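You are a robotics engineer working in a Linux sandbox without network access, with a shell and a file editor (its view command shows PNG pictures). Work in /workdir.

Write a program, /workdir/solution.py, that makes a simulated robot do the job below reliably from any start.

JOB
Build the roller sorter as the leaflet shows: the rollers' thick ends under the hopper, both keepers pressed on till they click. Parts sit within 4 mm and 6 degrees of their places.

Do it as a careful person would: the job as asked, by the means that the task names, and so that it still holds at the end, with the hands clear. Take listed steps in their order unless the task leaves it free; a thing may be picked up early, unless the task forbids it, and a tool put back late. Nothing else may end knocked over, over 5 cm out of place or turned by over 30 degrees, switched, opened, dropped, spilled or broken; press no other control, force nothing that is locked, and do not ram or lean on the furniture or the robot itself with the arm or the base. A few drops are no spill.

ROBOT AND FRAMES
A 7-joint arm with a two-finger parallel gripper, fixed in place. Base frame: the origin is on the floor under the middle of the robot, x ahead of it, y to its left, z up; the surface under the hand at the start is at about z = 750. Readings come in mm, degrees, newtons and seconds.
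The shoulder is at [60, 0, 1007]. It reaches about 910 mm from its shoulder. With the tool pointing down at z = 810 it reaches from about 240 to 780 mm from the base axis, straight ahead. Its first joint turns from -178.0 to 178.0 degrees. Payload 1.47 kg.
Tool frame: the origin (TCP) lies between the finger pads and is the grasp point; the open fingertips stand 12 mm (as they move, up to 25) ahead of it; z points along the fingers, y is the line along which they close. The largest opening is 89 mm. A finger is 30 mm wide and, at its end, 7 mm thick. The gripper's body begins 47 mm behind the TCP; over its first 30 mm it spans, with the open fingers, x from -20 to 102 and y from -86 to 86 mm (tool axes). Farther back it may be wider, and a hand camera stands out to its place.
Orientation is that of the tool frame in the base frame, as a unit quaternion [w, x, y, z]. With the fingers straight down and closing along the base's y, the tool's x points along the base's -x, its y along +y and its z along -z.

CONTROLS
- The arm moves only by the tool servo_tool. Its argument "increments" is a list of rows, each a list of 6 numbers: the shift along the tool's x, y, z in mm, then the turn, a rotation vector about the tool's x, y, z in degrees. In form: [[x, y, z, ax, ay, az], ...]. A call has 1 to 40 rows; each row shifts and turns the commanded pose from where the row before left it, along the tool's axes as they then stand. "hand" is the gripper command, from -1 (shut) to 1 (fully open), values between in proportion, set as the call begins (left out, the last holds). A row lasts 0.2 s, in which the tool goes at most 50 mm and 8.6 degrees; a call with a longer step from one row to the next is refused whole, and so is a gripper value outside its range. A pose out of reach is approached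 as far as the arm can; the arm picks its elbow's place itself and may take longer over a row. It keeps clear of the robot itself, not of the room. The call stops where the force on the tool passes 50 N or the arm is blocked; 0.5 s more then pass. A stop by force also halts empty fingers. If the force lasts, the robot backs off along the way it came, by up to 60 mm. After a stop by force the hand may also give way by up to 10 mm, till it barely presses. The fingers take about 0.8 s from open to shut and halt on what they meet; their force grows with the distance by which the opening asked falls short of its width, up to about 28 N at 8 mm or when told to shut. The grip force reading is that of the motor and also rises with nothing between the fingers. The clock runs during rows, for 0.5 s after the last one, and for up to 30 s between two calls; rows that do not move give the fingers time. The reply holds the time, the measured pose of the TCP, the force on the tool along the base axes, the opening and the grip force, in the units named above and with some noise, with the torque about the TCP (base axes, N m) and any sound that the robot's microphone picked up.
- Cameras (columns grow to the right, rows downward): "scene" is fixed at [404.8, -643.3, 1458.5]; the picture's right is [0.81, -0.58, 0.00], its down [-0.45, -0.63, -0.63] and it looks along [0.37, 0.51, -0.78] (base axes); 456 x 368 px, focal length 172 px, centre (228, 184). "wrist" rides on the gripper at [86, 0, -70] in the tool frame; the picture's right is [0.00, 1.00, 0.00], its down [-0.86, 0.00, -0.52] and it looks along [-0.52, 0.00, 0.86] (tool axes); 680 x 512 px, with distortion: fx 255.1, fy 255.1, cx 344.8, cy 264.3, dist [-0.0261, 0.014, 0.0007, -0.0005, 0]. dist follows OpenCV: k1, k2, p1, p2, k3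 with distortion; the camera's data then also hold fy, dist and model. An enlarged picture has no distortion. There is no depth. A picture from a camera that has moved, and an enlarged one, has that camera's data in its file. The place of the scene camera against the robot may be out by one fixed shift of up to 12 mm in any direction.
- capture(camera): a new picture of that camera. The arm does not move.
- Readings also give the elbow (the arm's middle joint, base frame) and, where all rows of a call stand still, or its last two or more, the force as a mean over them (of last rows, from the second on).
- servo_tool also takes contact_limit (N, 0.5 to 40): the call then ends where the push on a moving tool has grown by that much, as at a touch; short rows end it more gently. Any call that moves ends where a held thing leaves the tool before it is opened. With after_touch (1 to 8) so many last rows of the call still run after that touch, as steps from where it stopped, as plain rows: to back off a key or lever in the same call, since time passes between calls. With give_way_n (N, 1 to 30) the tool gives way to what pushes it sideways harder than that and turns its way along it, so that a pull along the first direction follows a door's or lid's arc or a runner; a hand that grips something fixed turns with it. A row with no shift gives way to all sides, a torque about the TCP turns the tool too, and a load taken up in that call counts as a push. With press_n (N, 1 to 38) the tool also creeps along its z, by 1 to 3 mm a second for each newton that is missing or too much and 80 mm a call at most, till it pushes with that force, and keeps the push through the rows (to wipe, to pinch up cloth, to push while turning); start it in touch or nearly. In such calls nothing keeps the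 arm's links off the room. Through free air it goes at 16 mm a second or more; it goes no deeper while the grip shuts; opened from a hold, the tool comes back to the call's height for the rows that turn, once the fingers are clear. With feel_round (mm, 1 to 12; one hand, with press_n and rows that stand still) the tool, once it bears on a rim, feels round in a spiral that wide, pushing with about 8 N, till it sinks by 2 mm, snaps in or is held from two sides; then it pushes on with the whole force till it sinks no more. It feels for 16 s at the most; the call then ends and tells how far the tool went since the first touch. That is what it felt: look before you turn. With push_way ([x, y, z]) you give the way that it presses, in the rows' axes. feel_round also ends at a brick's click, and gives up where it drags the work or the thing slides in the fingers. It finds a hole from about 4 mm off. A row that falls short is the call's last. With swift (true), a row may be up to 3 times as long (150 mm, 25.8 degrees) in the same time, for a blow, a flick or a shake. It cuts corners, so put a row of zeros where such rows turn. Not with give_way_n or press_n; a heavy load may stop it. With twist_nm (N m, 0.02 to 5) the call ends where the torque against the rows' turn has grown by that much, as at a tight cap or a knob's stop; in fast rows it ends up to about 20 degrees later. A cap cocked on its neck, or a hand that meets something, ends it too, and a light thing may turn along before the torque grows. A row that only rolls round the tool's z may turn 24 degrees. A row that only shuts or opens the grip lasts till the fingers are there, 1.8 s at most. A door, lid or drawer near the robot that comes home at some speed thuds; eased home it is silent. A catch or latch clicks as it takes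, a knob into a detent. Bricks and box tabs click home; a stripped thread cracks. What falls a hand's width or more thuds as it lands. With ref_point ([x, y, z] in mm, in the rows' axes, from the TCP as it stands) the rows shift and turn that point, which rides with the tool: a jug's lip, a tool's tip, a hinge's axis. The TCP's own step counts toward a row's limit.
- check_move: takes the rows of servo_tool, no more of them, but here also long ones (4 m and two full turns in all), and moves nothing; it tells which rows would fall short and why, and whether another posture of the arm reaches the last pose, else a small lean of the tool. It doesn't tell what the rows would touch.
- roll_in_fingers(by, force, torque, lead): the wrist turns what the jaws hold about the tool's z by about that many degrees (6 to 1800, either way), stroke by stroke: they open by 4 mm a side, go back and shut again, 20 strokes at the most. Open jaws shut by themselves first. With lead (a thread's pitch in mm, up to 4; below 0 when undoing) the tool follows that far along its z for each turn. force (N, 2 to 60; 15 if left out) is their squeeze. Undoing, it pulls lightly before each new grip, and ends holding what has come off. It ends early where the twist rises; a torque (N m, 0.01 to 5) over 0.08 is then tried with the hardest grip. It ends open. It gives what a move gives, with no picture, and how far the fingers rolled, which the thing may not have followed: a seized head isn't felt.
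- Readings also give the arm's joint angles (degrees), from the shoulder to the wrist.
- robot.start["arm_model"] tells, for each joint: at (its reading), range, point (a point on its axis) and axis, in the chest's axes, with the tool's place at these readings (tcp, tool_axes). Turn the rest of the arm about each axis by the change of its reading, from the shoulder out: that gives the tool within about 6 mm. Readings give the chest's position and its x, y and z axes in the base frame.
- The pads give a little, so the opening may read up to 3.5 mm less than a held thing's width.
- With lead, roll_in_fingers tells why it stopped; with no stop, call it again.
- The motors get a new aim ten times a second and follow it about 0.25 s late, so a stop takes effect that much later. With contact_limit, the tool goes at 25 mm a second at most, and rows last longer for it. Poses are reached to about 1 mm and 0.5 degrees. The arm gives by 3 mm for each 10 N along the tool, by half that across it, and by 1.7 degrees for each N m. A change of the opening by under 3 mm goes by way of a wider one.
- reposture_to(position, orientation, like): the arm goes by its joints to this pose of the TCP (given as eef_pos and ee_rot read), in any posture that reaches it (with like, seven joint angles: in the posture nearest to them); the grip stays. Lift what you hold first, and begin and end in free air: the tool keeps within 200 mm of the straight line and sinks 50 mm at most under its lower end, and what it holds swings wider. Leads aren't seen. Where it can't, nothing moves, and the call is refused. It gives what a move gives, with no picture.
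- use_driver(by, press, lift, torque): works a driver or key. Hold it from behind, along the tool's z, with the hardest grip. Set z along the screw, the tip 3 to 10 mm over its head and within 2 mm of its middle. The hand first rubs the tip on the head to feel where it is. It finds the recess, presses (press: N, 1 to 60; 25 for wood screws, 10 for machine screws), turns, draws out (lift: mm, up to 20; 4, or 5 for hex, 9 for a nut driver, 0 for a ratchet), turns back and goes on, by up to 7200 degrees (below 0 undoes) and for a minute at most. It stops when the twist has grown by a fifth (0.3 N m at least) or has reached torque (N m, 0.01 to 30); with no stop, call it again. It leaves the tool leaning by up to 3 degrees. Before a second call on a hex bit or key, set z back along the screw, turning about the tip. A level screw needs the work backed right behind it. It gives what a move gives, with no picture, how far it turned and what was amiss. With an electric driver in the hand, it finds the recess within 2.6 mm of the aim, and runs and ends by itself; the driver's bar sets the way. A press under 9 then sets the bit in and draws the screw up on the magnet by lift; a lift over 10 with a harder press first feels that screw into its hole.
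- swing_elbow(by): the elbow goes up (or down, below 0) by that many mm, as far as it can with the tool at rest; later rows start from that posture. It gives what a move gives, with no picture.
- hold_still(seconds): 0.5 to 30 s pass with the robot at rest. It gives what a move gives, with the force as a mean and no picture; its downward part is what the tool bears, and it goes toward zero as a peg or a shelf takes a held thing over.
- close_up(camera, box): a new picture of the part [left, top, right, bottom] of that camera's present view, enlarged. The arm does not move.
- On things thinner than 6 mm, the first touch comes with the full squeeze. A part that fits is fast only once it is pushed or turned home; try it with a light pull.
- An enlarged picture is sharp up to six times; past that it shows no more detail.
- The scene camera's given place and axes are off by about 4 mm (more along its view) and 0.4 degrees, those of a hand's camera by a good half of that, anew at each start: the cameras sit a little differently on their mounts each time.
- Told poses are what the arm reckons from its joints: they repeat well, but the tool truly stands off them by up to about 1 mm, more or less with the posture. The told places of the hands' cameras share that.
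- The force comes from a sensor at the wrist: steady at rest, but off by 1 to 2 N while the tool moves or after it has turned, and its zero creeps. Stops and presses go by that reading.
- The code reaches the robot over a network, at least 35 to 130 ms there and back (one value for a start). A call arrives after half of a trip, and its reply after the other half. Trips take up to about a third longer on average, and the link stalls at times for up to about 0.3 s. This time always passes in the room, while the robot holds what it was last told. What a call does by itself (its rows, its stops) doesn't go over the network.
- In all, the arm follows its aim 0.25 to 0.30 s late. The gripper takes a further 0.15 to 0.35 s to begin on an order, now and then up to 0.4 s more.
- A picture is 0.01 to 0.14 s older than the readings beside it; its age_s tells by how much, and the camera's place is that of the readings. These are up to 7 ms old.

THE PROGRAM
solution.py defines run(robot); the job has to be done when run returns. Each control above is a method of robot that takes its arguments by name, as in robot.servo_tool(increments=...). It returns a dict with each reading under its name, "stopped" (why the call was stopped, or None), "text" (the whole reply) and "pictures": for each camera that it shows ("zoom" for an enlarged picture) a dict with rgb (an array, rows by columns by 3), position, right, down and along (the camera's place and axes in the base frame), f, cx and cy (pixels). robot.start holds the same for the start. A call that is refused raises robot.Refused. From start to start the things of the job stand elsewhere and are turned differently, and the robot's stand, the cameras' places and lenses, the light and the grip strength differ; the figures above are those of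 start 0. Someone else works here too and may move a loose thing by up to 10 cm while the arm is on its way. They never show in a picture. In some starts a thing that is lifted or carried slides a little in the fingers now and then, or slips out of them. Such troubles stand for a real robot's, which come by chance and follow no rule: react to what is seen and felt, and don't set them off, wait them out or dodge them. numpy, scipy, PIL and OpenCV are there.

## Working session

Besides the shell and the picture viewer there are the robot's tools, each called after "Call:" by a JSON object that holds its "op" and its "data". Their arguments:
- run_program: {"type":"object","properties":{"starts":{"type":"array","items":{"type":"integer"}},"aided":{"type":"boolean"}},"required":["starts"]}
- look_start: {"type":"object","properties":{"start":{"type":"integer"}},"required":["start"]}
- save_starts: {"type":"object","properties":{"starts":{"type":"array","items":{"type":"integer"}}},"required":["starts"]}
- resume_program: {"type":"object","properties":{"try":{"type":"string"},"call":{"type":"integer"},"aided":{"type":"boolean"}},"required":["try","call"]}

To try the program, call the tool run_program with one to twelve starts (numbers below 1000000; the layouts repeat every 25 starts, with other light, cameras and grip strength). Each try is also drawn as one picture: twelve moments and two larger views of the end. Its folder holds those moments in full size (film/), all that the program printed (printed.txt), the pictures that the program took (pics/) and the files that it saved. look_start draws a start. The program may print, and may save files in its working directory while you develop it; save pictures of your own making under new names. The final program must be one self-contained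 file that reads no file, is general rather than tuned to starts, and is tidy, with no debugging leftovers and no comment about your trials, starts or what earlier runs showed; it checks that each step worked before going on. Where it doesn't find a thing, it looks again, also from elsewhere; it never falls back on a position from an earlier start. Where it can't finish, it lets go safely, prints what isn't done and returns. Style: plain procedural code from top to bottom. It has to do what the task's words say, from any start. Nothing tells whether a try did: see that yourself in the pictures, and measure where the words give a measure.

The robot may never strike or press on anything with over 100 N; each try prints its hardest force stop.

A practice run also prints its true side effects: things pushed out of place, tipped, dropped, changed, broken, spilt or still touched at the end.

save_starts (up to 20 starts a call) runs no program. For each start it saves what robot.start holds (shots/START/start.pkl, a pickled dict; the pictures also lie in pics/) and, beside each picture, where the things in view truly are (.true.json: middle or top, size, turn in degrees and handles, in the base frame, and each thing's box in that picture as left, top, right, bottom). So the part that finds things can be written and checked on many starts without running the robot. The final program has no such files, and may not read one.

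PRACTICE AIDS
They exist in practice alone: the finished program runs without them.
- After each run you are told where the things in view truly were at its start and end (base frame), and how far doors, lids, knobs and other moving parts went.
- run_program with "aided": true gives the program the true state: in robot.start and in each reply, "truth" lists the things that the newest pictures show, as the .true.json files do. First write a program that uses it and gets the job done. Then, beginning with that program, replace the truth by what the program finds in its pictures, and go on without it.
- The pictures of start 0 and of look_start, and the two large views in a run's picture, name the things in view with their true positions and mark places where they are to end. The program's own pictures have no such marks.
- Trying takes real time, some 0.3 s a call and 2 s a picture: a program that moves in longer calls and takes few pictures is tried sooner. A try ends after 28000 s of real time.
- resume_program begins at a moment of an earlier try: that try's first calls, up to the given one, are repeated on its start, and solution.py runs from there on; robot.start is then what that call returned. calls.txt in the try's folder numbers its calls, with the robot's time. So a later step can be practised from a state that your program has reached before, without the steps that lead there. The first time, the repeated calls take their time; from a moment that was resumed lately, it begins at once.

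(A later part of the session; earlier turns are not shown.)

View /tmp/m.png

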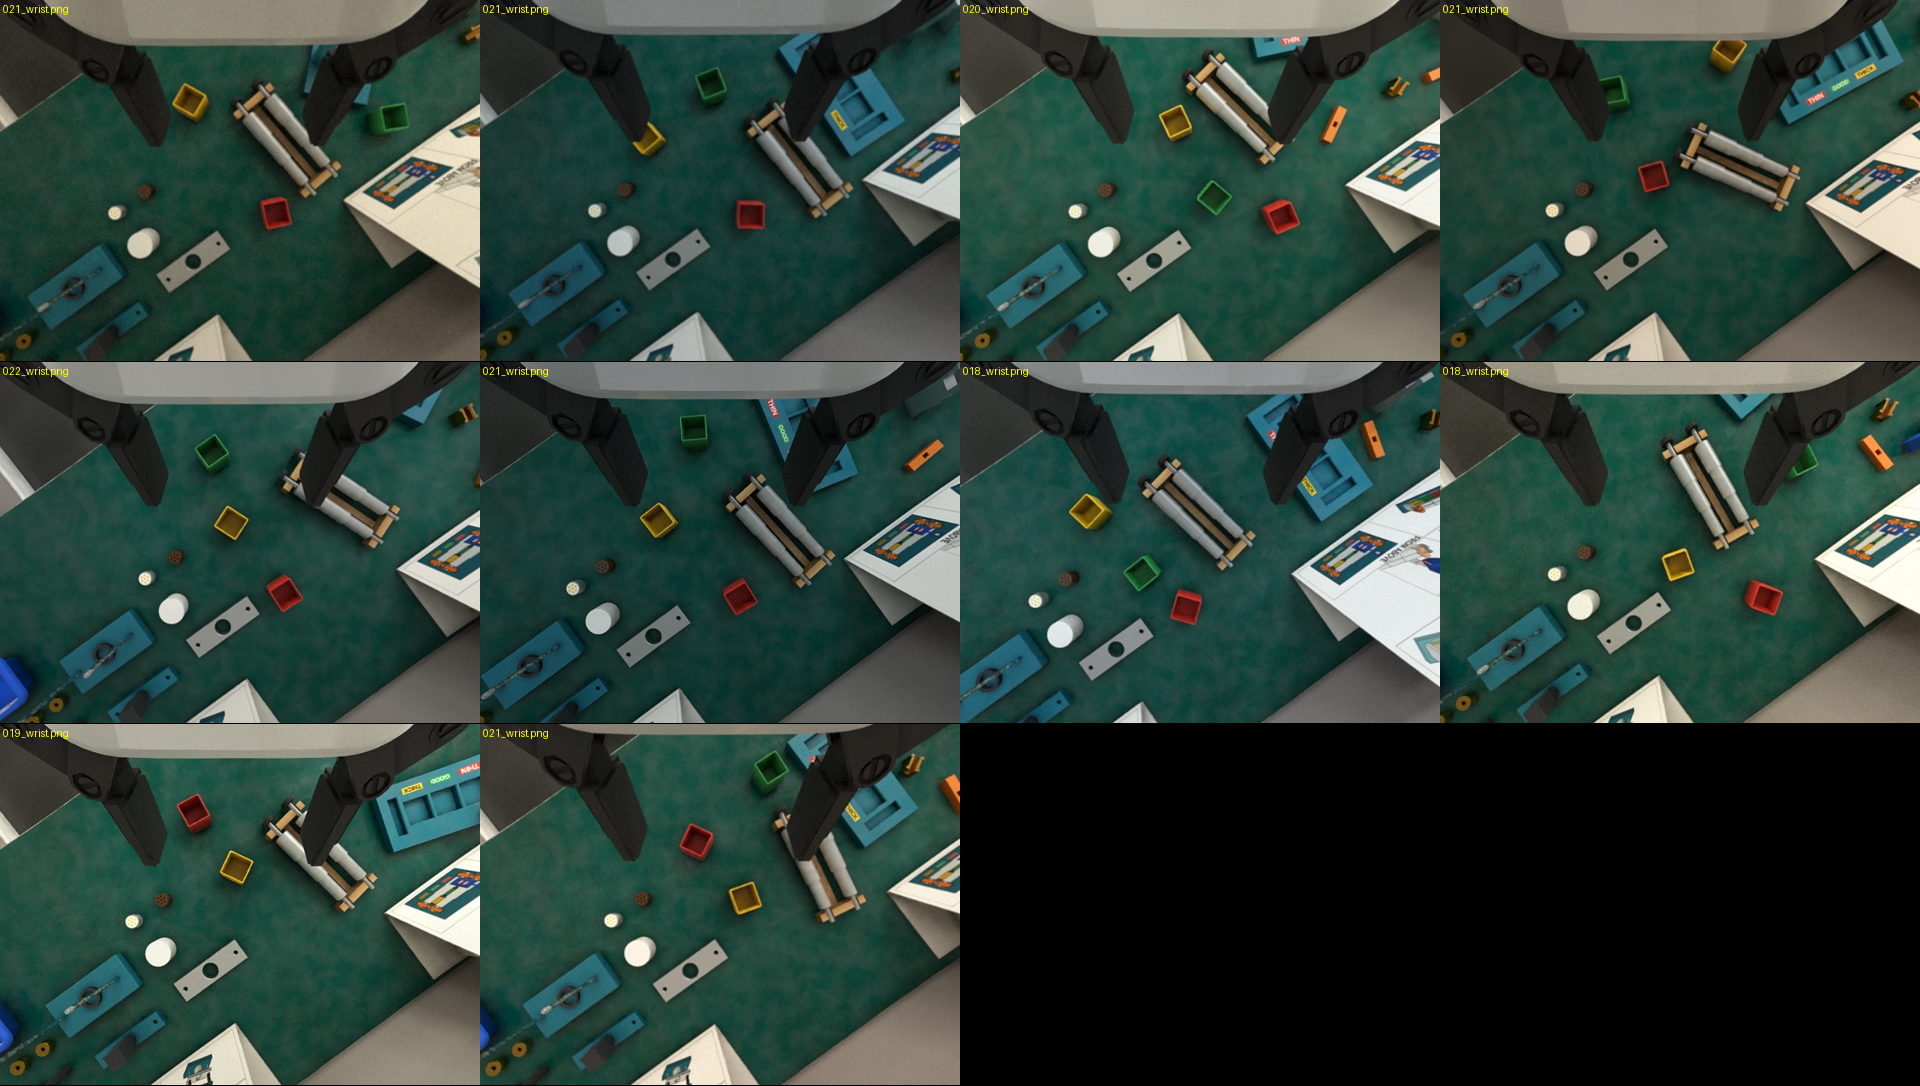

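```bash
cd /workdir; ls -la . dev; cat dev/p1_shapes.py
```

```text
.:
total 48
drwxr-xr-x  7 agent agent  4096 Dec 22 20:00 .
drwxr-xr-x 22 root  root   4096 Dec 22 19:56 ..
drwxr-xr-x  2 agent agent  4096 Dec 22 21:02 dev
drwxr-xr-x  2 agent agent  4096 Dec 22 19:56 pics
drwxr-xr-x 18 agent agent  4096 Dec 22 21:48 runs
drwxr-xr-x 15 agent agent  4096 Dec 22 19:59 shots
-rw-r--r--  1 agent agent 17846 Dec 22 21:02 solution.py
drwxr-xr-x  3 agent agent  4096 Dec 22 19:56 start0

dev:
total 52
drwxr-xr-x 2 agent agent  4096 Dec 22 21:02 .
drwxr-xr-x 7 agent agent  4096 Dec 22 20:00 ..
-rw-r--r-- 1 agent agent  4475 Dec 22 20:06 base.py
-rw-r--r-- 1 agent agent 10173 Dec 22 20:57 fitdims.py
-rw-r--r-- 1 agent agent   571 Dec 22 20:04 mont.py
-rw-r--r-- 1 agent agent 10446 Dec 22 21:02 p1_shapes.py
-rw-r--r-- 1 agent agent  5754 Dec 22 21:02 p2_arm.py
"""Builds the roller sorter in the leaflet's order: cups, end frames, bearings, rollers, keepers, hopper.

Parts are found by colour and measured by fitting their edges in the wrist camera's pictures. Each
one is gripped, aligned over its seat by sight, set in by feel and then looked at again.
Lengths are in mm and angles in degrees; a pose is a 4 x 4 matrix.
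"""
import itertools

import cv2
import numpy as np
from scipy.spatial import ConvexHull
from scipy.spatial.transform import Rotation

X, Y, Z = np.eye(3)
STATE = {}      # the robot, its last readings, the camera's mount, the bench's height, what is held
THINGS = []     # what has been found: dicts with kind, pose and, once built in, seat


# ---------------------------------------------------------------- poses

def pose(place=(0, 0, 0), turn=(0, 0, 0)):
    """The pose at this place, turned by this rotation vector."""
    out = np.eye(4)
    out[:3, :3] = cv2.Rodrigues(np.radians(np.asarray(turn, float)))[0]
    out[:3, 3] = place
    return out


def pose_from_axes(place, axes):
    out = pose(place)
    left, _, right = np.linalg.svd(np.array(axes, float).T)
    out[:3, :3] = left @ right
    return out


def inverse(frame):
    return np.linalg.inv(frame)


def carry(frame, points):
    """Points given in the frame, in the frame's parent."""
    return np.asarray(points, float) @ frame[:3, :3].T + frame[:3, 3]


def moved(frame, shift=(0, 0, 0), turn=(0, 0, 0), about=None):
    """The frame turned about a point (its origin if left out) and shifted, in its parent's axes."""
    about = frame[:3, 3] if about is None else about
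    return pose(about + np.asarray(shift, float), turn) @ pose(-about) @ frame


def turn_between(start, end):
    return np.degrees(Rotation.from_matrix(end[:3, :3] @ start[:3, :3].T).as_rotvec())


def norm(vector):
    return float(np.linalg.norm(vector))


def grid(*axes):
    return np.array(list(itertools.product(*axes)), float)


def span(half, step):
    return np.arange(-int(half / step), int(half / step) + 1) * float(step)


# ---------------------------------------------------------------- shapes

def ring(z, half_x, half_y, x=0.0, y=0.0, radius=0.0):
    """The corners of a level rectangle, rounded if it has a radius."""
    steps = np.radians(np.linspace(0, 90, 5)) if radius else [0.0]
    return np.array([[x + sx * (half_x - radius) + radius * np.cos(a + k * np.pi / 2),
                      y + sy * (half_y - radius) + radius * np.sin(a + k * np.pi / 2), z]
                     for k, (sx, sy) in enumerate([(1, 1), (-1, 1), (-1, -1), (1, -1)]) for a in steps])


def block(levels, x=0.0, y=0.0):
    """A convex solid through level rectangles, each given as (z, half x, half y)."""
    return np.vstack([ring(*level, x, y) for level in levels])


def bar(outline, x_from, x_to):
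    """A convex outline in y and z, drawn out along x."""
    return np.array([[x, y, z] for x in (x_from, x_to) for y, z in outline], float)


def drum(sections):
    """A round solid about the x axis, through sections given as (x, radius)."""
    angles = np.arange(24) * np.pi / 12
    return np.array([[x, r * np.cos(a), r * np.sin(a)] for x, r in sections for a in angles])


def depth_outside(planes, points):
    """How far each point lies outside a convex solid, at the least; below 0 inside."""
    return (points @ planes[:, :3].T + planes[:, 3]).max(axis=1)


def make_body(solids, pitch):
    """Convex solids with their face planes, and points about a pitch apart on their outer skin."""
    hulls = [ConvexHull(corners) for corners in solids]
    planes = [np.unique(hull.equations.round(5), axis=0) for hull in hulls]
    skin = [np.zeros((0, 6))]
    for corners, faces in zip(solids, planes):
        for face in faces:
            rim = corners[np.abs(corners @ face[:3] + face[3]) < 0.02]
            axes = np.linalg.svd(face[None, :3])[2][1:]
            flat = rim @ axes.T
            lines = [np.linspace(a, b, int((b - a) / pitch) + 2) for a, b in zip(flat.min(0), flat.max(0))]
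            points = np.vstack([rim, grid(*lines) @ axes - face[3] * face[:3]])
            points = points[depth_outside(faces, points) < 0.05]
            points = points[np.min([depth_outside(p, points + 0.3 * face[:3]) for p in planes], axis=0) > 0]
            skin.append(np.hstack([points, np.tile(face[:3], (len(points), 1))]))
    skin, corners = np.vstack(skin), np.vstack(solids)
    middle = (corners.min(axis=0) + corners.max(axis=0)) / 2
    return {"solids": solids, "hulls": hulls, "planes": planes, "skin": skin[:, :3], "normals": skin[:, 3:],
            "corners": corners, "middle": middle, "radius": np.linalg.norm(corners - middle, axis=1).max()}


def make_shape(solids, loops=(), pitch=2.0, round_above=0.9):
    """A body with points along its edges and along loops (holes, labels) on its top faces.

    Edges whose faces meet at a cosine over round_above are round: they show only as an outline.
    """
    shape = make_body(solids, 2 * pitch)
    lines = [(loop[i - 1], loop[i], Z, Z) for loop in loops for i in range(len(loop))]
    for corners, hull in zip(solids, shape["hulls"]):
        for face, neighbours in enumerate(hull.neighbors):
            for k, other in enumerate(neighbours):
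                one, two = hull.equations[face, :3], hull.equations[other, :3]
                if other > face and one @ two < 0.9999:
                    lines.append((*corners[np.delete(hull.simplices[face], k)], one, two))
    rows = []
    for start, end, one, two in lines:
        count = max(1, round(norm(end - start) / pitch))
        rows += [np.r_[start + (end - start) * (i + 0.5) / count, (end - start) / norm(end - start), one, two,
                       min(1.0, norm(end - start) / pitch)] for i in range(count)]
    points, along, one, two, share = np.split(np.array(rows), [3, 6, 9, 12], axis=1)
    filled = 0      # how many sixteenths of a small circle round the edge lie inside: 8 at a flush joint
    for angle in (np.arange(16) + 0.5) * np.pi / 8:
        probe = points + 0.15 * (np.cos(angle) * one + np.sin(angle) * np.cross(along, one))
        filled = filled + (np.min([depth_outside(p, probe) for p in shape["planes"]], axis=0) < 0)
    cosine = (one * two).sum(axis=1)
    on_loop = cosine > 0.99999
    rounded = (cosine > round_above) & ~on_loop
    keep = on_loop | (filled < 8) | (rounded & (filled == 8))
    shape.update(edges=points[keep], along=along[keep], one=one[keep], two=two[keep], on_loop=on_loop[keep],
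                 rounded=rounded[keep], share=share[keep, 0], bevel=(cosine[keep] > 0.5) & ~on_loop[keep])
    return shape


def bed_shape():
    solids = [block([(0, 145, 72), (17, 145, 72)]), block([(17, 11, 11), (103, 11, 11)], -68, 56),
              block([(103, 7, 7), (132, 7, 7), (134, 5, 5)], -68, 56)]
    loops = [ring(17 - c, 12 - c, 44 - c, x) for x in (-112, 112) for c in (0, 1.5)]
    loops += [ring(17 - c, 29.1 - c, 28.1 - c, x) for x in (-63, 0, 63) for c in (0, 1.5)]
    loops += [ring(17.2, 23, 7, x, -50) for x in (-63, 0, 63)]
    return make_shape(solids, loops, pitch=4.0)


def cup_shape():
    walls = [ring(z, 27 - c, 26 - c, radius=4.4 - c) for z, c in [(0, 1), (1, 0), (40.8, 0), (41.7, 0.9)]]
    return make_shape([np.vstack(walls)], [ring(41.3, 24.1, 23.1, radius=2.0)], round_above=0.6)


def frame_shape():
    solids = [block([(0, 10, 42), (62, 10, 42)]), block([(82, 4, 5.5), (91.5, 4, 5.5), (93, 2.5, 4)]),
              bar([(-8.5, 62), (8.5, 62), (8.5, 80.5), (7, 82), (-7, 82), (-8.5, 80.5)], -10, 10)]
    solids += [bar([(s * 31.5, 62), (s * 42, 62), (s * 42, 82), (s * 33, 82), (s * 31.5, 80.5)], -10, 10)
               for s in (1, -1)]
    return make_shape(solids)


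def bearing_shape():
    solids = []
    for x_from, x_to, half in [(-16, -10.6, 14), (-10.6, 10.6, 11), (10.6, 16, 14)]:
        solids.append(bar([(-half, 0), (half, 0), (half, 8), (-half, 8)], x_from, x_to))
        solids += [bar([(s * 5.4, 8), (s * half, 8), (s * half, 19.4), (s * 6.9, 19.4), (s * 5.4, 17.9)],
                       x_from, x_to) for s in (1, -1)]
    return make_shape(solids, pitch=1.2)


def roller_shape():
    return make_shape([drum(sections) for sections in [
        [(-142, 13.5), (-140.5, 15), (-132.5, 15), (-131, 13.5)], [(-131, 5), (128, 5), (129, 4)],
        [(-95, 14.5), (-93, 16.5), (-32, 16.5)], [(-32, 14.5), (32, 14.5)], [(32, 12), (93, 12), (95, 10)]]],
        pitch=3.0)


def keeper_shape():
    return make_shape([block([(0, 10, 42), (11.3, 10, 42), (12, 9.3, 41.3)])],
                      [ring(12, 5.4, 6.9), ring(10.9, 4.3, 5.8)], pitch=1.5)


def hopper_shape():
    return make_shape([block([(0, 14, 14), (30, 27, 27), (44, 27, 27)]), block([(22, 4, 11), (30, 4, 11)], 0, 32),
                       block([(0, 13, 13), (29.4, 13, 13), (30, 12.4, 12.4)], 0, 56)],
                      [ring(44, 24, 24), ring(30, 8.9, 8.9, 0, 56), ring(28.5, 7.4, 7.4, 0, 56)])


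def rest_shape():
    return make_shape([block([(0, 8, 52), (26, 8, 52)], x) for x in (-112, 112)] + [block([(0, 104, 8), (8, 104, 8)])],
                      pitch=3.0)


def fingertip(gap):
    """How far the fingertips stand ahead of the TCP: they swing forward as they shut."""
    return np.sqrt(55.0 ** 2 - (gap / 2 - 9) ** 2) - 30.0


def hand_body(gap):
    """The gripper with its camera and wrist in the tool frame, at this opening."""
    gap = round(float(gap))
    if gap not in HANDS:
        tip, pad = fingertip(gap), gap / 2
        solids = [block([(-47, 20, 50), (-100, 38, 60), (-150, 40, 50)]), block([(-150, 48, 48), (-300, 55, 55)]),
                  block([(-52, 19, 20), (-100, 19, 20)], 85), bar([(-9, -72), (9, -72), (9, -130), (-9, -130)], 20, 80)]
        for s in (1, -1):
            solids.append(bar([(s * pad, tip), (s * (pad + 7), tip), (s * (pad + 13), tip - 36),
                               (s * pad, tip - 36)], -15, 15))
            solids.append(bar([(s * pad, tip - 36), (s * (pad + 16), tip - 36), (s * (pad + 42), tip - 66),
                               (s * 55, -100), (s * min(pad, 14), -60)], -19, 19))
        HANDS[gap] = make_body(solids, 6.0)
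    return HANDS[gap]


HANDS = {}
CUP = cup_shape()
SHAPES = {"bed": bed_shape(), "red cup": CUP, "green cup": CUP, "yellow cup": CUP, "frame": frame_shape(),
          "bearing": bearing_shape(), "roller": roller_shape(), "keeper": keeper_shape(),
          "hopper": hopper_shape(), "rest": rest_shape()}
```

```bash
cd /workdir; cat dev/p2_arm.py; cat /tmp/main.py; cat dev/mont.py
```

```text
# ---------------------------------------------------------------- the arm

def read(reply):
    """Takes in a reply's readings."""
    w, x, y, z = reply["ee_rot"]
    tool = pose_from_axes(reply["eef_pos"], Rotation.from_quat([x, y, z, w]).as_matrix().T)
    STATE.update(tool=tool, gap=reply["grip_width"], joints=np.array(reply["joint angles"], float),
                 force=np.array(reply["contact_force"], float))
    return reply


def learn_arm(start):
    model, chest = start["arm_model"], pose_from_axes(start["chest position"], start["chest axes"])
    axes = np.array(model["axis"]) @ chest[:3, :3].T
    STATE["arm"] = {"at": np.array(model["at"]), "range": np.array(model["range"]),
                    "points": carry(chest, model["point"]), "axes": axes / np.linalg.norm(axes, axis=1)[:, None],
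                    "tool": chest @ pose_from_axes(model["tcp"], model["tool_axes"])}


def arm_at(joints):
    """The tool's pose at these joint angles, and a point and the direction of each joint's axis."""
    arm, frame, points, axes = STATE["arm"], np.eye(4), [], []
    for point, axis, change in zip(arm["points"], arm["axes"], joints - arm["at"]):
        points.append(carry(frame, point))
        axes.append(frame[:3, :3] @ axis)
        step = pose(turn=axis * change)
        step[:3, 3] = point - step[:3, :3] @ point
        frame = frame @ step
    return frame @ arm["tool"], np.array(points), np.array(axes)


def solve_arm(tool, joints, elbow_out):
    """Joint angles near the given ones for this pose, with the elbow so far out to the side; or None."""
    side = np.cross(Z, carry(tool, [0, 0, -WRIST_BACK]) - STATE["arm"]["points"][0])
    side /= norm(side)
    for _ in range(40):
        now, points, axes = arm_at(joints)
        error = np.r_[tool[:3, 3] - now[:3, 3], 300 * np.radians(turn_between(now, tool)),
                      0.2 * (elbow_out - side @ (points[3] - points[0]))]
        if norm(error[:6]) < 0.2 and abs(error[6]) < 2:
            return joints
        elbow = 0.2 * np.cross(axes, points[3] - points) @ side * (np.arange(7) < 3)
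        slope = np.vstack([np.cross(axes, now[:3, 3] - points).T, 300 * axes.T, elbow])
        step = np.degrees(np.linalg.solve(slope.T @ slope + 40 * np.eye(7), slope.T @ error))
        joints = joints + step * min(1.0, 25 / np.abs(step).max())
    return None


def in_reach(tool):
    """Whether the wrist is neither too far from the shoulder nor too near it."""
    to_wrist = carry(tool, [0, 0, -WRIST_BACK]) - STATE["arm"]["points"][0]
    along = to_wrist @ tool[:3, 2]
    across = np.sqrt(max(to_wrist @ to_wrist - along ** 2, 0.0))
    return 170 < np.hypot(along, across - WRIST_ASIDE) < ARM_LENGTH


def postures(tools):
    """One elbow-up posture for each of these nearby poses, all on one branch and clear of the joints' ends."""
    if not all(in_reach(tool) for tool in tools):
        return None
    low, high = STATE["arm"]["range"].T
    ahead = tools[0][:3, 3] - STATE["arm"]["points"][0]
    bearing = np.degrees(np.arctan2(ahead[1], ahead[0]))
    roll = bearing - np.degrees(np.arctan2(-tools[0][0, 1], tools[0][1, 1])) - 180
    for elbow_out in (0, 45, -45, 90, -90, 140, -140):
        joints, found = np.array([bearing, 20, 0, 90, 0, 70, (roll + 180) % 360 - 180]), []
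        for tool in tools:
            joints = solve_arm(tool, joints, elbow_out)
            if joints is None:
                break
            if not found:
                joints[6] = (joints[6] + 180) % 360 - 180
            if np.any(joints < low + 8) or np.any(joints > high - 8) or not 12 < joints[5] < 135:
                break
            found.append(joints)
        if len(found) == len(tools):
            return found
    return None


def line_to(start, end, step, turn_step=8.0):
    """Poses along the straight way from start (left out) to end."""
    shift, turn = end[:3, 3] - start[:3, 3], turn_between(start, end)
    count = int(max(1, np.ceil(norm(shift) / step), np.ceil(norm(turn) / turn_step)))
    return [moved(start, shift * k / count, turn * k / count) for k in range(1, count + 1)]


def follow(path, **options):
    """Servos through the poses. Gives the last reply; STATE["aim"] keeps the commanded pose."""
    for first in range(0, len(path), 40):
        rows, before = [], STATE["aim"]
        for tool in path[first:first + 40]:
            step = inverse(before) @ tool
            rows.append(np.r_[step[:3, 3], turn_between(np.eye(4), step)].round(3).tolist())
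            before = tool
        reply = read(STATE["robot"].servo_tool(increments=rows, **options))
        off = norm(before[:3, 3] - STATE["tool"][:3, 3]) > 2.5 or norm(turn_between(before, STATE["tool"])) > 1.2
        STATE["aim"] = STATE["tool"] if off or reply["stopped"] else before
        if off or reply["stopped"]:
            break
    return reply


def move(tool, step=30.0, **options):
    return follow(line_to(STATE["aim"], tool, step), **options)


def is_at(tool, within=3.0):
    return norm(tool[:3, 3] - STATE["tool"][:3, 3]) < within and norm(turn_between(tool, STATE["tool"])) < 2


def set_gap(gap):
    """Opens the fingers to this gap, or shuts them with the full squeeze at 0."""
    return follow([STATE["aim"]] * 2, hand=float(np.clip(2 * gap / FULL_GAP - 1, -1, 1)))


def reposture(tool, joints):
    x, y, z, w = Rotation.from_matrix(tool[:3, :3]).as_quat()
    try:
        read(STATE["robot"].reposture_to(position=tool[:3, 3].tolist(), orientation=[w, x, y, z],
                                         like=joints.tolist()))
    except STATE["robot"].Refused:
        return
    STATE["aim"] = tool if is_at(tool, 1.5) else STATE["tool"]


FULL_GAP = 88.8
WRIST_BACK, WRIST_ASIDE, ARM_LENGTH = 247.0, 76.0, 640.0
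import pickle
def survey_pose(bearing,reach,lean):
    out=pose(turn=Z*bearing)
    tool=out@pose([reach,0,1060],-Y*lean)@pose(turn=X*180)
    return moved(tool,[60,0,0])
def run(robot):
    STATE['robot']=robot; read(robot.start); learn_arm(robot.start); STATE['aim']=STATE['tool']
    data={'start':robot.start,'views':[]}; done=[]
    for b,r,l in [(30,420,15),(33,640,31),(0,620,31),(-36,640,31),(-30,420,15)]:
        T=survey_pose(b,r,l); q=postures([T])[0]; reposture(T,q); print(q.round(0),STATE['joints'],is_at(T))
        r=robot.capture(camera='wrist'); p=r['pictures']['wrist']; v={'wide':p,'truth':r['truth'],'zooms':[],'tool':STATE['tool']}
        for t in r['truth']:
            d=np.array(t['centre'])-p['position']; z=d@p['along']; u=p['cx']+p['f']*d@p['right']/z; w=p['cy']+p['f']*d@p['down']/z
            if z<50 or not(130<u<550 and 70<w<310) or (t['name'],t['centre']) in done or t['name'] not in('sorter bed','end frame','bronze bearing','stepped roller','orange keeper','blue hopper') and 'catch cup' not in t['name']: continue
            done.append((t['name'],t['centre'])); h=max(43,p['f']*(np.linalg.norm(t['size'])/2+15)/z)
            zp=robot.close_up(camera='wrist',box=[int(max(0,u-h*1.33)),int(max(0,w-h)),int(min(680,u+h*1.33)),int(min(512,w+h))])['pictures']['zoom']
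            v['zooms'].append((t,zp))
        data['views'].append(v)
    pickle.dump(data,open('survey.pkl','wb'))
    seen={}
    for v in data['views']:
        for t in v['truth']: seen[t['name'],tuple(t['centre'])]=t
    print([(t['name'],t['centre'],t['size'],t['yaw']) for t in seen.values() if (t['name'],t['centre']) not in done])
import sys,pickle,numpy as np
from PIL import Image, ImageDraw
def mont(fs,out='/tmp/m.png',cols=3,rot=180,w=680,h=512):
    rows=(len(fs)+cols-1)//cols
    W=Image.new('RGB',(w*cols,h*rows))
    for i,f in enumerate(fs):
        im=Image.fromarray(pickle.load(open(f,'rb'))[0]['rgb']) if f.endswith('pkl') else Image.open(f).convert('RGB')
        im=im.rotate(rot); im.thumbnail((w,h)); ImageDraw.Draw(im).text((3,3),f.split('/')[-1],fill=(255,255,0))
        W.paste(im,((i%cols)*w,(i//cols)*h))
    W.save(out)
if __name__=='__main__': mont(sys.argv[2:],sys.argv[1])
```

```bash
cd /workdir; cat dev/fitdims.py; cat dev/base.py; ls runs; ls runs/006_start100; ls shots/0
```

```text
import numpy as np, cv2, pickle, sys, glob
from scipy.spatial import ConvexHull
from scipy.optimize import least_squares
from scipy.spatial.transform import Rotation as Rot
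def rect(hx,hy,z,cx=0,cy=0,r=0):
    if r:
        a=np.radians([0,22.5,45,67.5,90]); out=[]
        for k,(sx,sy) in enumerate([(1,1),(-1,1),(-1,-1),(1,-1)]):
            out+=[[cx+sx*(hx-r)+r*np.cos(t+k*np.pi/2),cy+sy*(hy-r)+r*np.sin(t+k*np.pi/2),z] for t in a]
        return np.array(out)
    return np.array([[cx+sx*hx,cy+sy*hy,z] for sx,sy in [(1,1),(-1,1),(-1,-1),(1,-1)]],float)
def loft(levels,cx=0,cy=0,r=0): return np.vstack([rect(hx,hy,z,cx,cy,r) for z,hx,hy in levels])
def lathe(levels,z=0,n=40):
    a=np.arange(n)*2*np.pi/n
    return np.vstack([np.c_[np.full(n,x),r*np.cos(a),z+r*np.sin(a)] for x,r in levels])
def prism(prof,x0,x1): return np.array([[x,y,z] for x in (x0,x1) for y,z in prof],float)
def bed(H=16,sx=12,sy=44.2,sc=1.6,px=29.3,py=28.3,pc=1.6,ph=11,pz=104,gh=7,gc=2,top=134,fx=112,cx=63,ox=-68,oy=56,ly=-50,lx=23,lh=7,c=0.5):
    s=[loft([(0,145,72),(H,145,72)]),loft([(H,ph,ph),(pz,ph,ph)],ox,oy),loft([(pz,gh,gh),(top-gc,gh,gh),(top,gh-gc,gh-gc)],ox,oy)]
    d=[]
    for x in (-fx,fx): d+=[rect(sx,sy,H,x),rect(sx-sc,sy-sc,H-sc,x)]
    for x in (-cx,0,cx): d+=[rect(px,py,H,x),rect(px-pc,py-pc,H-pc,x),rect(lx,lh,H+.2,x,ly)]
    return s,d
def frame(zt=82,zn=62.5,y0=8.5,y1=31.5,c=1.5,gx=4,gy=5.5,gc=1.5,top=93,hx=10,hy=42):
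    s=[loft([(0,hx,hy),(zn,hx,hy)]),prism([(-y0,zn),(y0,zn),(y0,zt-c),(y0-c,zt),(c-y0,zt),(-y0,zt-c)],-hx,hx),loft([(zt,gx,gy),(top-gc,gx,gy),(top,gx-gc,gy-gc)])]
    for k in (1,-1): s.append(prism([(k*y1,zn),(k*hy,zn),(k*hy,zt),(k*(y1+c),zt),(k*y1,zt-c)],-hx,hx))
    return s,[]
def bearing(h=19.5,zf=8,g=5.5,c=1.2,wy=11,fx=10.6,hx=16,hy=14,h2=19.5):
    s=[loft([(0,fx,wy),(zf,fx,wy)])]
    for k in (1,-1):
        s.append(prism([(k*g,zf),(k*wy,zf),(k*wy,h2),(k*(g+c),h2),(k*g,h2-c)],-fx,fx))
        s.append(loft([(0,(hx-fx)/2,hy),(zf,(hx-fx)/2,hy)],k*(hx+fx)/2))
        for m in (1,-1): s.append(prism([(k*g,zf),(k*hy,zf),(k*hy,h),(k*(g+c),h),(k*g,h-c)],m*fx,m*hx))
    return s,[]
def keeper(h=12,hx=10,hy=42,c=.8,ax=5.5,ay=7,ac=1.2):
    return [loft([(0,hx,hy),(h-c,hx,hy),(h,hx-c,hy-c)])],[rect(ax,ay,h),rect(ax-ac,ay-ac,h-ac)]
def cup(h=42,hx=27,hy=26,r=4,w=3,r2=2.5,c=1):
    return [np.vstack([rect(hx-c,hy-c,0,r=r-c),rect(hx,hy,c,r=r),rect(hx,hy,h-c,r=r),rect(hx-c,hy-c,h,r=r-c)])],[rect(hx-w,hy-w,h,r=r2)]
def hopper(h=44,zb=32,a=27,b=14,w=3,sy=56,sh=13,sz=30,c=.8,o=9.5,oc=2,aw=4,az=30,az0=21):
    s=[loft([(0,b,b),(zb,a,a),(h,a,a)]),loft([(0,sh,sh),(sz-c,sh,sh),(sz,sh-c,sh-c)],0,sy),loft([(az0,aw,(sy-sh-20)/2),(az,aw,(sy-sh-20)/2)],0,(sy-sh+20)/2)]
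    return s,[rect(a-w,a-w,h),rect(o,o,sz,0,sy),rect(o-oc,o-oc,sz-oc,0,sy)]
def roller(r1=16.5,r2=14.5,r3=12,rj=5,rw=15,x0=-142,x1=-130,x2=-95,x3=-32,x4=32,x5=95,x6=129,c=2,cw=2):
    return [lathe(l) for l in [[(x0,rw-cw),(x0+cw,rw),(x1-cw,rw),(x1,rw-cw)],[(x1,rj),(x6,rj)],[(x2,r1-c),(x2+c,r1),(x3,r1)],[(x3,r2),(x4,r2)],[(x4,r3),(x5-c,r3),(x5,r3-c)]]],[]
def topo(solids,decals,step):
    hulls=[ConvexHull(v) for v in solids]; eqs=[h.equations for h in hulls]
    I=[];N1=[];N2=[];off=0;K=[]
    for v,h in zip(solids,hulls):
        for f,nb in enumerate(h.neighbors):
            for k,g in enumerate(nb):
                n1,n2=h.equations[f,:3],h.equations[g,:3]
                if g<f or n1@n2>.9999: continue
                i,j=np.delete(h.simplices[f],k); L=np.linalg.norm(v[i]-v[j]); n=max(1,int(round(L/step)))
                for t in (np.arange(n)+.5)/n: I.append((off+i,off+j,t));N1.append(n1);N2.append(n2);K.append(0)
        off+=len(v)
    for v in decals:
        for i in range(len(v)):
            j=(i+1)%len(v); n=max(1,int(round(np.linalg.norm(v[i]-v[j])/step)))
            for t in (np.arange(n)+.5)/n: I.append((off+i,off+j,t));N1.append([0,0,1]);N2.append([0,0,1]);K.append(1)
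        off+=len(v)
    I=np.array(I);N1=np.array(N1,float);N2=np.array(N2,float);K=np.array(K)
    P,T=pts(solids,decals,I); B=np.cross(T,N1); fill=0
    for a in (np.arange(16)+.5)*np.pi/8:
        Q=P+.15*(np.cos(a)*N1+np.sin(a)*B); fill=fill+np.any([(Q@e[:,:3].T+e[:,3]).max(1)<0 for e in eqs],0)
    smooth=(N1*N2).sum(1)>.9
    ok=(K==1)|(fill<8)|((fill>9)&(fill<15))|(smooth&(fill==8))
    return I[ok],N1[ok],N2[ok],K[ok],eqs
def pts(solids,decals,I):
    V=np.vstack(solids+decals); a,b=V[I[:,0].astype(int)],V[I[:,1].astype(int)]; T=b-a
    return a+T*I[:,2:],T/np.linalg.norm(T,axis=1)[:,None]
def blocked(P,c,eqs):
    out=np.zeros(len(P),bool); D=c-P
    for e in eqs:
        s=P@e[:,:3].T+e[:,3]+.1; d=D@e[:,:3].T; t=-s/np.where(abs(d)<1e-9,1e-9,d)
        out|=np.maximum(np.where(d<0,t,-1).max(1),0)<np.where(d>=0,t,1).min(1)
    return out
def cam(p,m):
    R=np.c_[p['right'],p['down'],p['along']]; u,_,vt=np.linalg.svd(R); R=u@vt
    return R@Rot.from_rotvec(np.radians(m[3:])).as_matrix(),p['position']+R@m[:3]
def proj(p,R,c,P):
    X=(P-c)@R; return X[:,:2]/X[:,2:]*p['f']+[p['cx'],p['cy']]
def measure(im,u,n,r):
    s=np.arange(-r-1,r+1.01,.5); t=np.c_[-n[:,1],n[:,0]]; pr=0
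    for k in (-2,0,2):
        q=(u[:,None]+s[None,:,None]*n[:,None]+k*t[:,None]).astype(np.float32); pr=pr+cv2.remap(im,q[...,0],q[...,1],cv2.INTER_LINEAR,borderMode=cv2.BORDER_REPLICATE)/3
    g=np.linalg.norm(pr[:,2:]-pr[:,:-2],axis=2); s=s[1:-1]
    pk=(g[:,1:-1]>g[:,:-2])&(g[:,1:-1]>=g[:,2:]); sc=np.where(pk,np.sqrt(g[:,1:-1])*np.exp(-.5*(s[1:-1]/(r*.7))**2),0); k=sc.argmax(1)+1; i=np.arange(len(u))
    a,b,c=g[i,k-1],g[i,k],g[i,k+1]; d=s[k]+.25*(a-c)/np.minimum(a-2*b+c,-1e-6)
    return d,np.where(sc.max(1)>0,np.clip((b-2)/6,0,1),0)
def fitall(groups,out,PIX=0.0):
    # groups: (fn, free, poses, files)
    names=[];x=[];sig=[]
    def add(n,v,s):
        i=len(x); names.extend(n); x.extend(v); sig.extend(s); return slice(i,len(x))
    ms=add(['m']*6,[0]*6,[3]*3+[.4]*3); G=[]
    for fn,free,pose,files in groups:
        import inspect; dv={k:v.default for k,v in inspect.signature(fn).parameters.items()}
        ps=add(['pose']*4,pose,[3,3,.3 if fn is not roller else 2,3]); ds=add(free,[dv[k] for k in free],[3]*len(free))
        vs=[add(['v']*6,[0]*6,[.5]*3+[.05]*3) for f in files]
        pics=[pickle.load(open(f,'rb'))[0] for f in files]
        for p in pics: p['im']=cv2.GaussianBlur(p['rgb'].astype(np.float32),(0,0),.8); p['cx']+=PIX; p['cy']+=PIX
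        G.append((fn,free,ps,ds,vs,pics))
    x=np.array(x,float);x0=x.copy();sig=np.array(sig)
    def place(fn,v):
        R=Rot.from_euler('z',v[3],degrees=True).as_matrix()
        if fn is roller: R=R@Rot.from_euler('y',0,degrees=True).as_matrix()
        return R,v[:3]
    sig0=sig.copy(); isdim=np.array([n not in('m','pose','v') for n in names])
    for r,fr in [(16,0),(12,0),(9,0),(7,0),(5,0),(4,0),(3,0),(3,1),(2.5,1),(2,1),(2,1),(2,1),(1.5,1)]:
        sig=np.where(isdim,1 if fr else .001,sig0)
        M=[];ims=[]
        for fn,free,ps,ds,vs,pics in G:
            s,d=fn(**dict(zip(free,x[ds]))); I,N1,N2,K,eqs=topo(s,d,3 if fn in(bed,roller) else 1.5); P,T=pts(s,d,I); Ro,to=place(fn,x[ps]); mm=[]
            for p,v in zip(pics,vs):
                R,c=cam(p,x[ms]+x[v]); co=Ro.T@(c-to); f1=((co-P)*N1).sum(1)>0; f2=((co-P)*N2).sum(1)>0
                ok=np.where(((N1*N2).sum(1)>.9)&(K==0),f1!=f2,f1|f2)&~blocked(P+K[:,None]*[0,0,2.5],co,eqs)
                u=proj(p,R,c,P@Ro.T+to); t=proj(p,R,c,(P+T*.1)@Ro.T+to)-u; t/=np.linalg.norm(t,axis=1)[:,None]; n=np.c_[-t[:,1],t[:,0]]
                ok&=(u>3).all(1)&(u<[676,508]).all(1)
                dd,w=measure(p['im'],u[ok],n[ok],r); mm.append((ok,u[ok]+dd[:,None]*n[ok],n[ok],w/np.sqrt(1+(dd/(r/2))**2)))
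                o=cv2.resize(p['rgb'],None,fx=1.5,fy=1.5,interpolation=cv2.INTER_CUBIC)
                for a,ww,d_ in zip(u[ok],w,dd): cv2.circle(o,tuple(np.round(((a+.5)*1.5-.5)*16).astype(int)),14,(255,255,0) if ww>.3 and abs(d_)<1 else (255,0,255),-1,cv2.LINE_AA,4)
                ims.append(o[::-1,::-1][:768,:1020])
            M.append((I,mm))
        def res(x):
            out=[(x-x0)/sig*1.0]
            for (fn,free,ps,ds,vs,pics),(I,mm) in zip(G,M):
                P,T=pts(*fn(**dict(zip(free,x[ds]))),I); Ro,to=place(fn,x[ps]); P=P@Ro.T+to
                for p,v,(ok,u,n,w) in zip(pics,vs,mm):
                    R,c=cam(p,x[ms]+x[v]); e=((proj(p,R,c,P[ok])-u)*n).sum(1); k=r/3
                    out.append(.5*w*e)
            return np.concatenate(out)
        act=np.where(~isdim|bool(fr))[0]; r0=res(x); J=np.array([(res(x+1e-4*np.eye(len(x))[i])-r0)/1e-4 for i in act]).T
        x[act]-=np.linalg.lstsq(J,r0,rcond=None)[0]
    print('mount',np.round(x[ms],2))
    for (fn,free,ps,ds,vs,pics),(I,mm) in zip(G,M):
        print(fn.__name__,np.round(x[ps],2),{k:round(float(v),2) for k,v in zip(free,x[ds])})
        print('  view offs',np.round(np.std([x[v] for v in vs],0),2))
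    pickle.dump(ims,open(out,'wb'))
def sheet(pk,idx,out):
    ims=pickle.load(open(pk,'rb')); ims=[np.pad(ims[i],((0,768-ims[i].shape[0]),(0,1020-ims[i].shape[1]),(0,0))) for i in idx]
    cv2.imwrite(out,np.vstack([np.hstack(ims[i:i+2]) for i in range(0,len(ims),2)])[:,:,::-1])
if __name__=='__main__':
    A='runs/003_start0/';B='runs/004_start7/'; g=lambda s:sorted(glob.glob(s))
    c,s=np.cos(np.radians(118)),np.sin(np.radians(118))
    fitall([(bed,'H sx sy sc px py pc ph pz gh gc top fx cx ox oy ly lx lh'.split(),[489,88,750,-153],g(B+'bed*.pkl')),
        (hopper,'zb b w sy sh sz c o oc aw az az0'.split(),[379+21*s,369-21*c,750,118],g(B+'hop*.pkl')),
        (roller,'r1 r2 r3 rj rw x0 x1 x3 x5 x6 c cw'.split(),[660+6.5*.94,-133+6.5*.342,773,20],g(B+'roll*.pkl'))],'/tmp/b.pk')
    fitall([(bed,'H'.split(),[499,-9,750,132],g(A+'bed*.pkl')),
        (frame,'zt zn y0 y1 c gx gy gc top hx hy'.split(),[480,249,750,-86],g(A+'frame*.pkl')),
        (bearing,'h h2 zf g c wy fx hx hy'.split(),[343,178.5,750,96],g(A+'bear*.pkl')),
        (keeper,'h hx hy c ax ay ac'.split(),[363,343,750,-128],g(A+'keep*.pkl')),
        (cup,'h hx hy r w r2'.split(),[419,-383,750,-156],g(A+'cup*.pkl'))],'/tmp/a.pk')
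    sheet('/tmp/b.pk',[11,15],'/tmp/m.png'); sheet('/tmp/a.pk',[10,19],'/tmp/m2.png')
import numpy as np, cv2, pickle
from scipy.spatial.transform import Rotation as Rot
S={}
def quat_R(q): return Rot.from_quat([q[1],q[2],q[3],q[0]]).as_matrix()
def note(r):
    if 'eef_pos' in r:
        S['p']=np.array(r['eef_pos'],float); S['R']=quat_R(r['ee_rot']); S['r']=r
    return r
def down(yaw,pitch=0):
    return Rot.from_euler('z',yaw,degrees=True).as_matrix()@Rot.from_euler('y',-pitch,degrees=True).as_matrix()@np.diag([-1.,1,-1])
def rows_to(p0,R0,p1,R1,step=45,turn=8):
    rv=Rot.from_matrix(R0.T@R1).as_rotvec()
    n=int(max(1,np.ceil(np.linalg.norm(p1-p0)/step),np.ceil(np.degrees(np.linalg.norm(rv))/turn)))
    rows=[];R=R0
    for i in range(n):
        rows.append([float(v) for v in np.r_[R.T@(p1-p0)/n,np.degrees(rv)/n]])
        R=R@Rot.from_rotvec(rv/n).as_matrix()
    return rows
def go(robot,p,R=None,step=45,**k):
    R=S['R'] if R is None else R
    rows=rows_to(S['p'],S['R'],np.array(p,float),R,step)
    for i in range(0,len(rows),40):
        r=note(robot.servo_tool(increments=rows[i:i+40],**k))
    print('go',np.round(p,1),'->',r['eef_pos'],r['stopped'],r['contact_force'],r['grip_width'],r['joint angles'],list(r['pictures']))
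    return r
CAM=np.array([86,0,-70.]);AL=np.array([-0.517,0,0.856])
def look_at(robot,t,R,d):
    return go(robot,np.array(t,float)-R@(CAM+AL*d),R)
def truth(robot):
    return robot.start.get('truth')
def campose():
    R=S['R']; return S['p']+R@CAM, R@np.array([0,1.,0]), R@np.array([-0.856,0,-0.517]), R@AL
def zoom(robot,t,half,name=None):
    c,ri,dn,al=campose(); d=np.array(t,float)-c
    x,y=d@ri/(d@al),d@dn/(d@al); r2=x*x+y*y; k=1-0.0261*r2+0.014*r2*r2
    u,v=344.8+255.1*x*k,264.3+255.1*y*k; h=max(255.1*half/(d@al),43)
    b=[int(max(0,u-h*1.328)),int(max(0,v-h)),int(min(680,u+h*1.328)),int(min(512,v+h))]
    r=robot.close_up(camera='wrist',box=b); p=r['pictures']['zoom']
    if name:
        pickle.dump((p,S['p'],S['R'],r.get('truth')),open(name+'.pkl','wb'))
    return p
ARM={}
def arm_init(start):
    m=start['arm_model']; C=np.array(start['chest axes'],float).T; c=np.array(start['chest position'],float)
    ARM['at']=np.radians(m['at']); ARM['lim']=np.radians(m['range'])
    ax=np.array(m['axis'])@C.T; ARM['axis']=ax/np.linalg.norm(ax,axis=1)[:,None]; ARM['pt']=np.array(m['point'])@C.T+c
    u,_,vt=np.linalg.svd(C@np.array(m['tool_axes']).T); ARM['R']=u@vt; ARM['p']=C@np.array(m['tcp'])+c
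def fk(q):
    R=np.eye(3);t=np.zeros(3);pts=[];axs=[]
    for a,p,d in zip(ARM['axis'],ARM['pt'],q-ARM['at']):
        pts.append(R@p+t);axs.append(R@a)
        Q=cv2.Rodrigues(a*d)[0]; t=t+R@(p-Q@p); R=R@Q
    return R@ARM['p']+t,R@ARM['R'],np.array(pts),np.array(axs)
def ik(p,R,q3=0.):
    q=np.array([np.arctan2(p[1],p[0]-60)-q3*0.5,0.3,q3,1.6,0,1.3,0])
    x=R[:,0]; q[6]=(q[0]+q3-np.arctan2(x[1],x[0])+np.pi)%(2*np.pi)-np.pi
    for i in range(60):
        pp,RR,pts,axs=fk(q)
        e=np.r_[p-pp,300*Rot.from_matrix(R@RR.T).as_rotvec()]
        if np.linalg.norm(e)<0.05: q[6]=(q[6]+np.pi)%(2*np.pi)-np.pi; return q
        J=np.r_[np.cross(axs,pp-pts).T,300*axs.T]; J[:,2]=0
        d=J.T@np.linalg.solve(J@J.T+100*np.eye(6),e); q=q+d*min(1,0.4/np.abs(d).max())
def rep(robot,p,R):
    p=np.array(p,float)
    for q3 in [0,.3,-.3,.6,-.6,.9,-.9]:
        q=ik(p,R,q3)
        if q is not None and np.all(q>ARM['lim'][:,0]+.15) and np.all(q<ARM['lim'][:,1]-.15): break
    else: print('no ik',p); return
    x,y,z,w=Rot.from_matrix(R).as_quat(); t0=S['r']['time']
    try: r=note(robot.reposture_to(position=[float(v) for v in p],orientation=[w,x,y,z],like=[float(v) for v in np.degrees(q)]))
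    except robot.Refused as e: print('refused',e); return
    print('rep',np.round(p,1),'->',r['eef_pos'],r['stopped'],np.round(np.degrees(q),1),r['joint angles'],'dt',round(r['time']-t0,1),'rot',np.round(np.degrees(Rot.from_matrix(S['R']@R.T).as_rotvec()),2), np.round(fk(np.radians(r['joint angles']))[0]-S['p'],1))
    return r
def szoom(robot,t,half,name):
    p=robot.start['pictures']['scene']; d=np.array(t,float)-p['position']; z=d@p['along']
    u=p['cx']+p['f']*(d@p['right'])/z; v=p['cy']+p['f']*(d@p['down'])/z; h=p['f']*half/z
    r=robot.close_up(camera='scene',box=[int(u-h*1.24),int(v-h),int(u+h*1.24),int(v+h)])
    pickle.dump((r['pictures']['zoom'],S['p'],S['R'],S['r']['grip_width']),open(name+'.pkl','wb'))
def cap(robot,name):
    r=robot.capture(camera='wrist')
    pickle.dump((r['pictures']['wrist'],S['p'],S['R'],S['r']['grip_width']),open(name+'.pkl','wb'))
002_start0
003_start0
004_start7
005_start26
005_start52
005_start78
006_start100
006_start129
006_start155
006_start181
006_start207
006_start233
006_start259
006_start285
006_start311
006_start337
calls.txt
film
film.png
pics
printed.txt
solution.py
survey.pkl
pics
start.pkl
```

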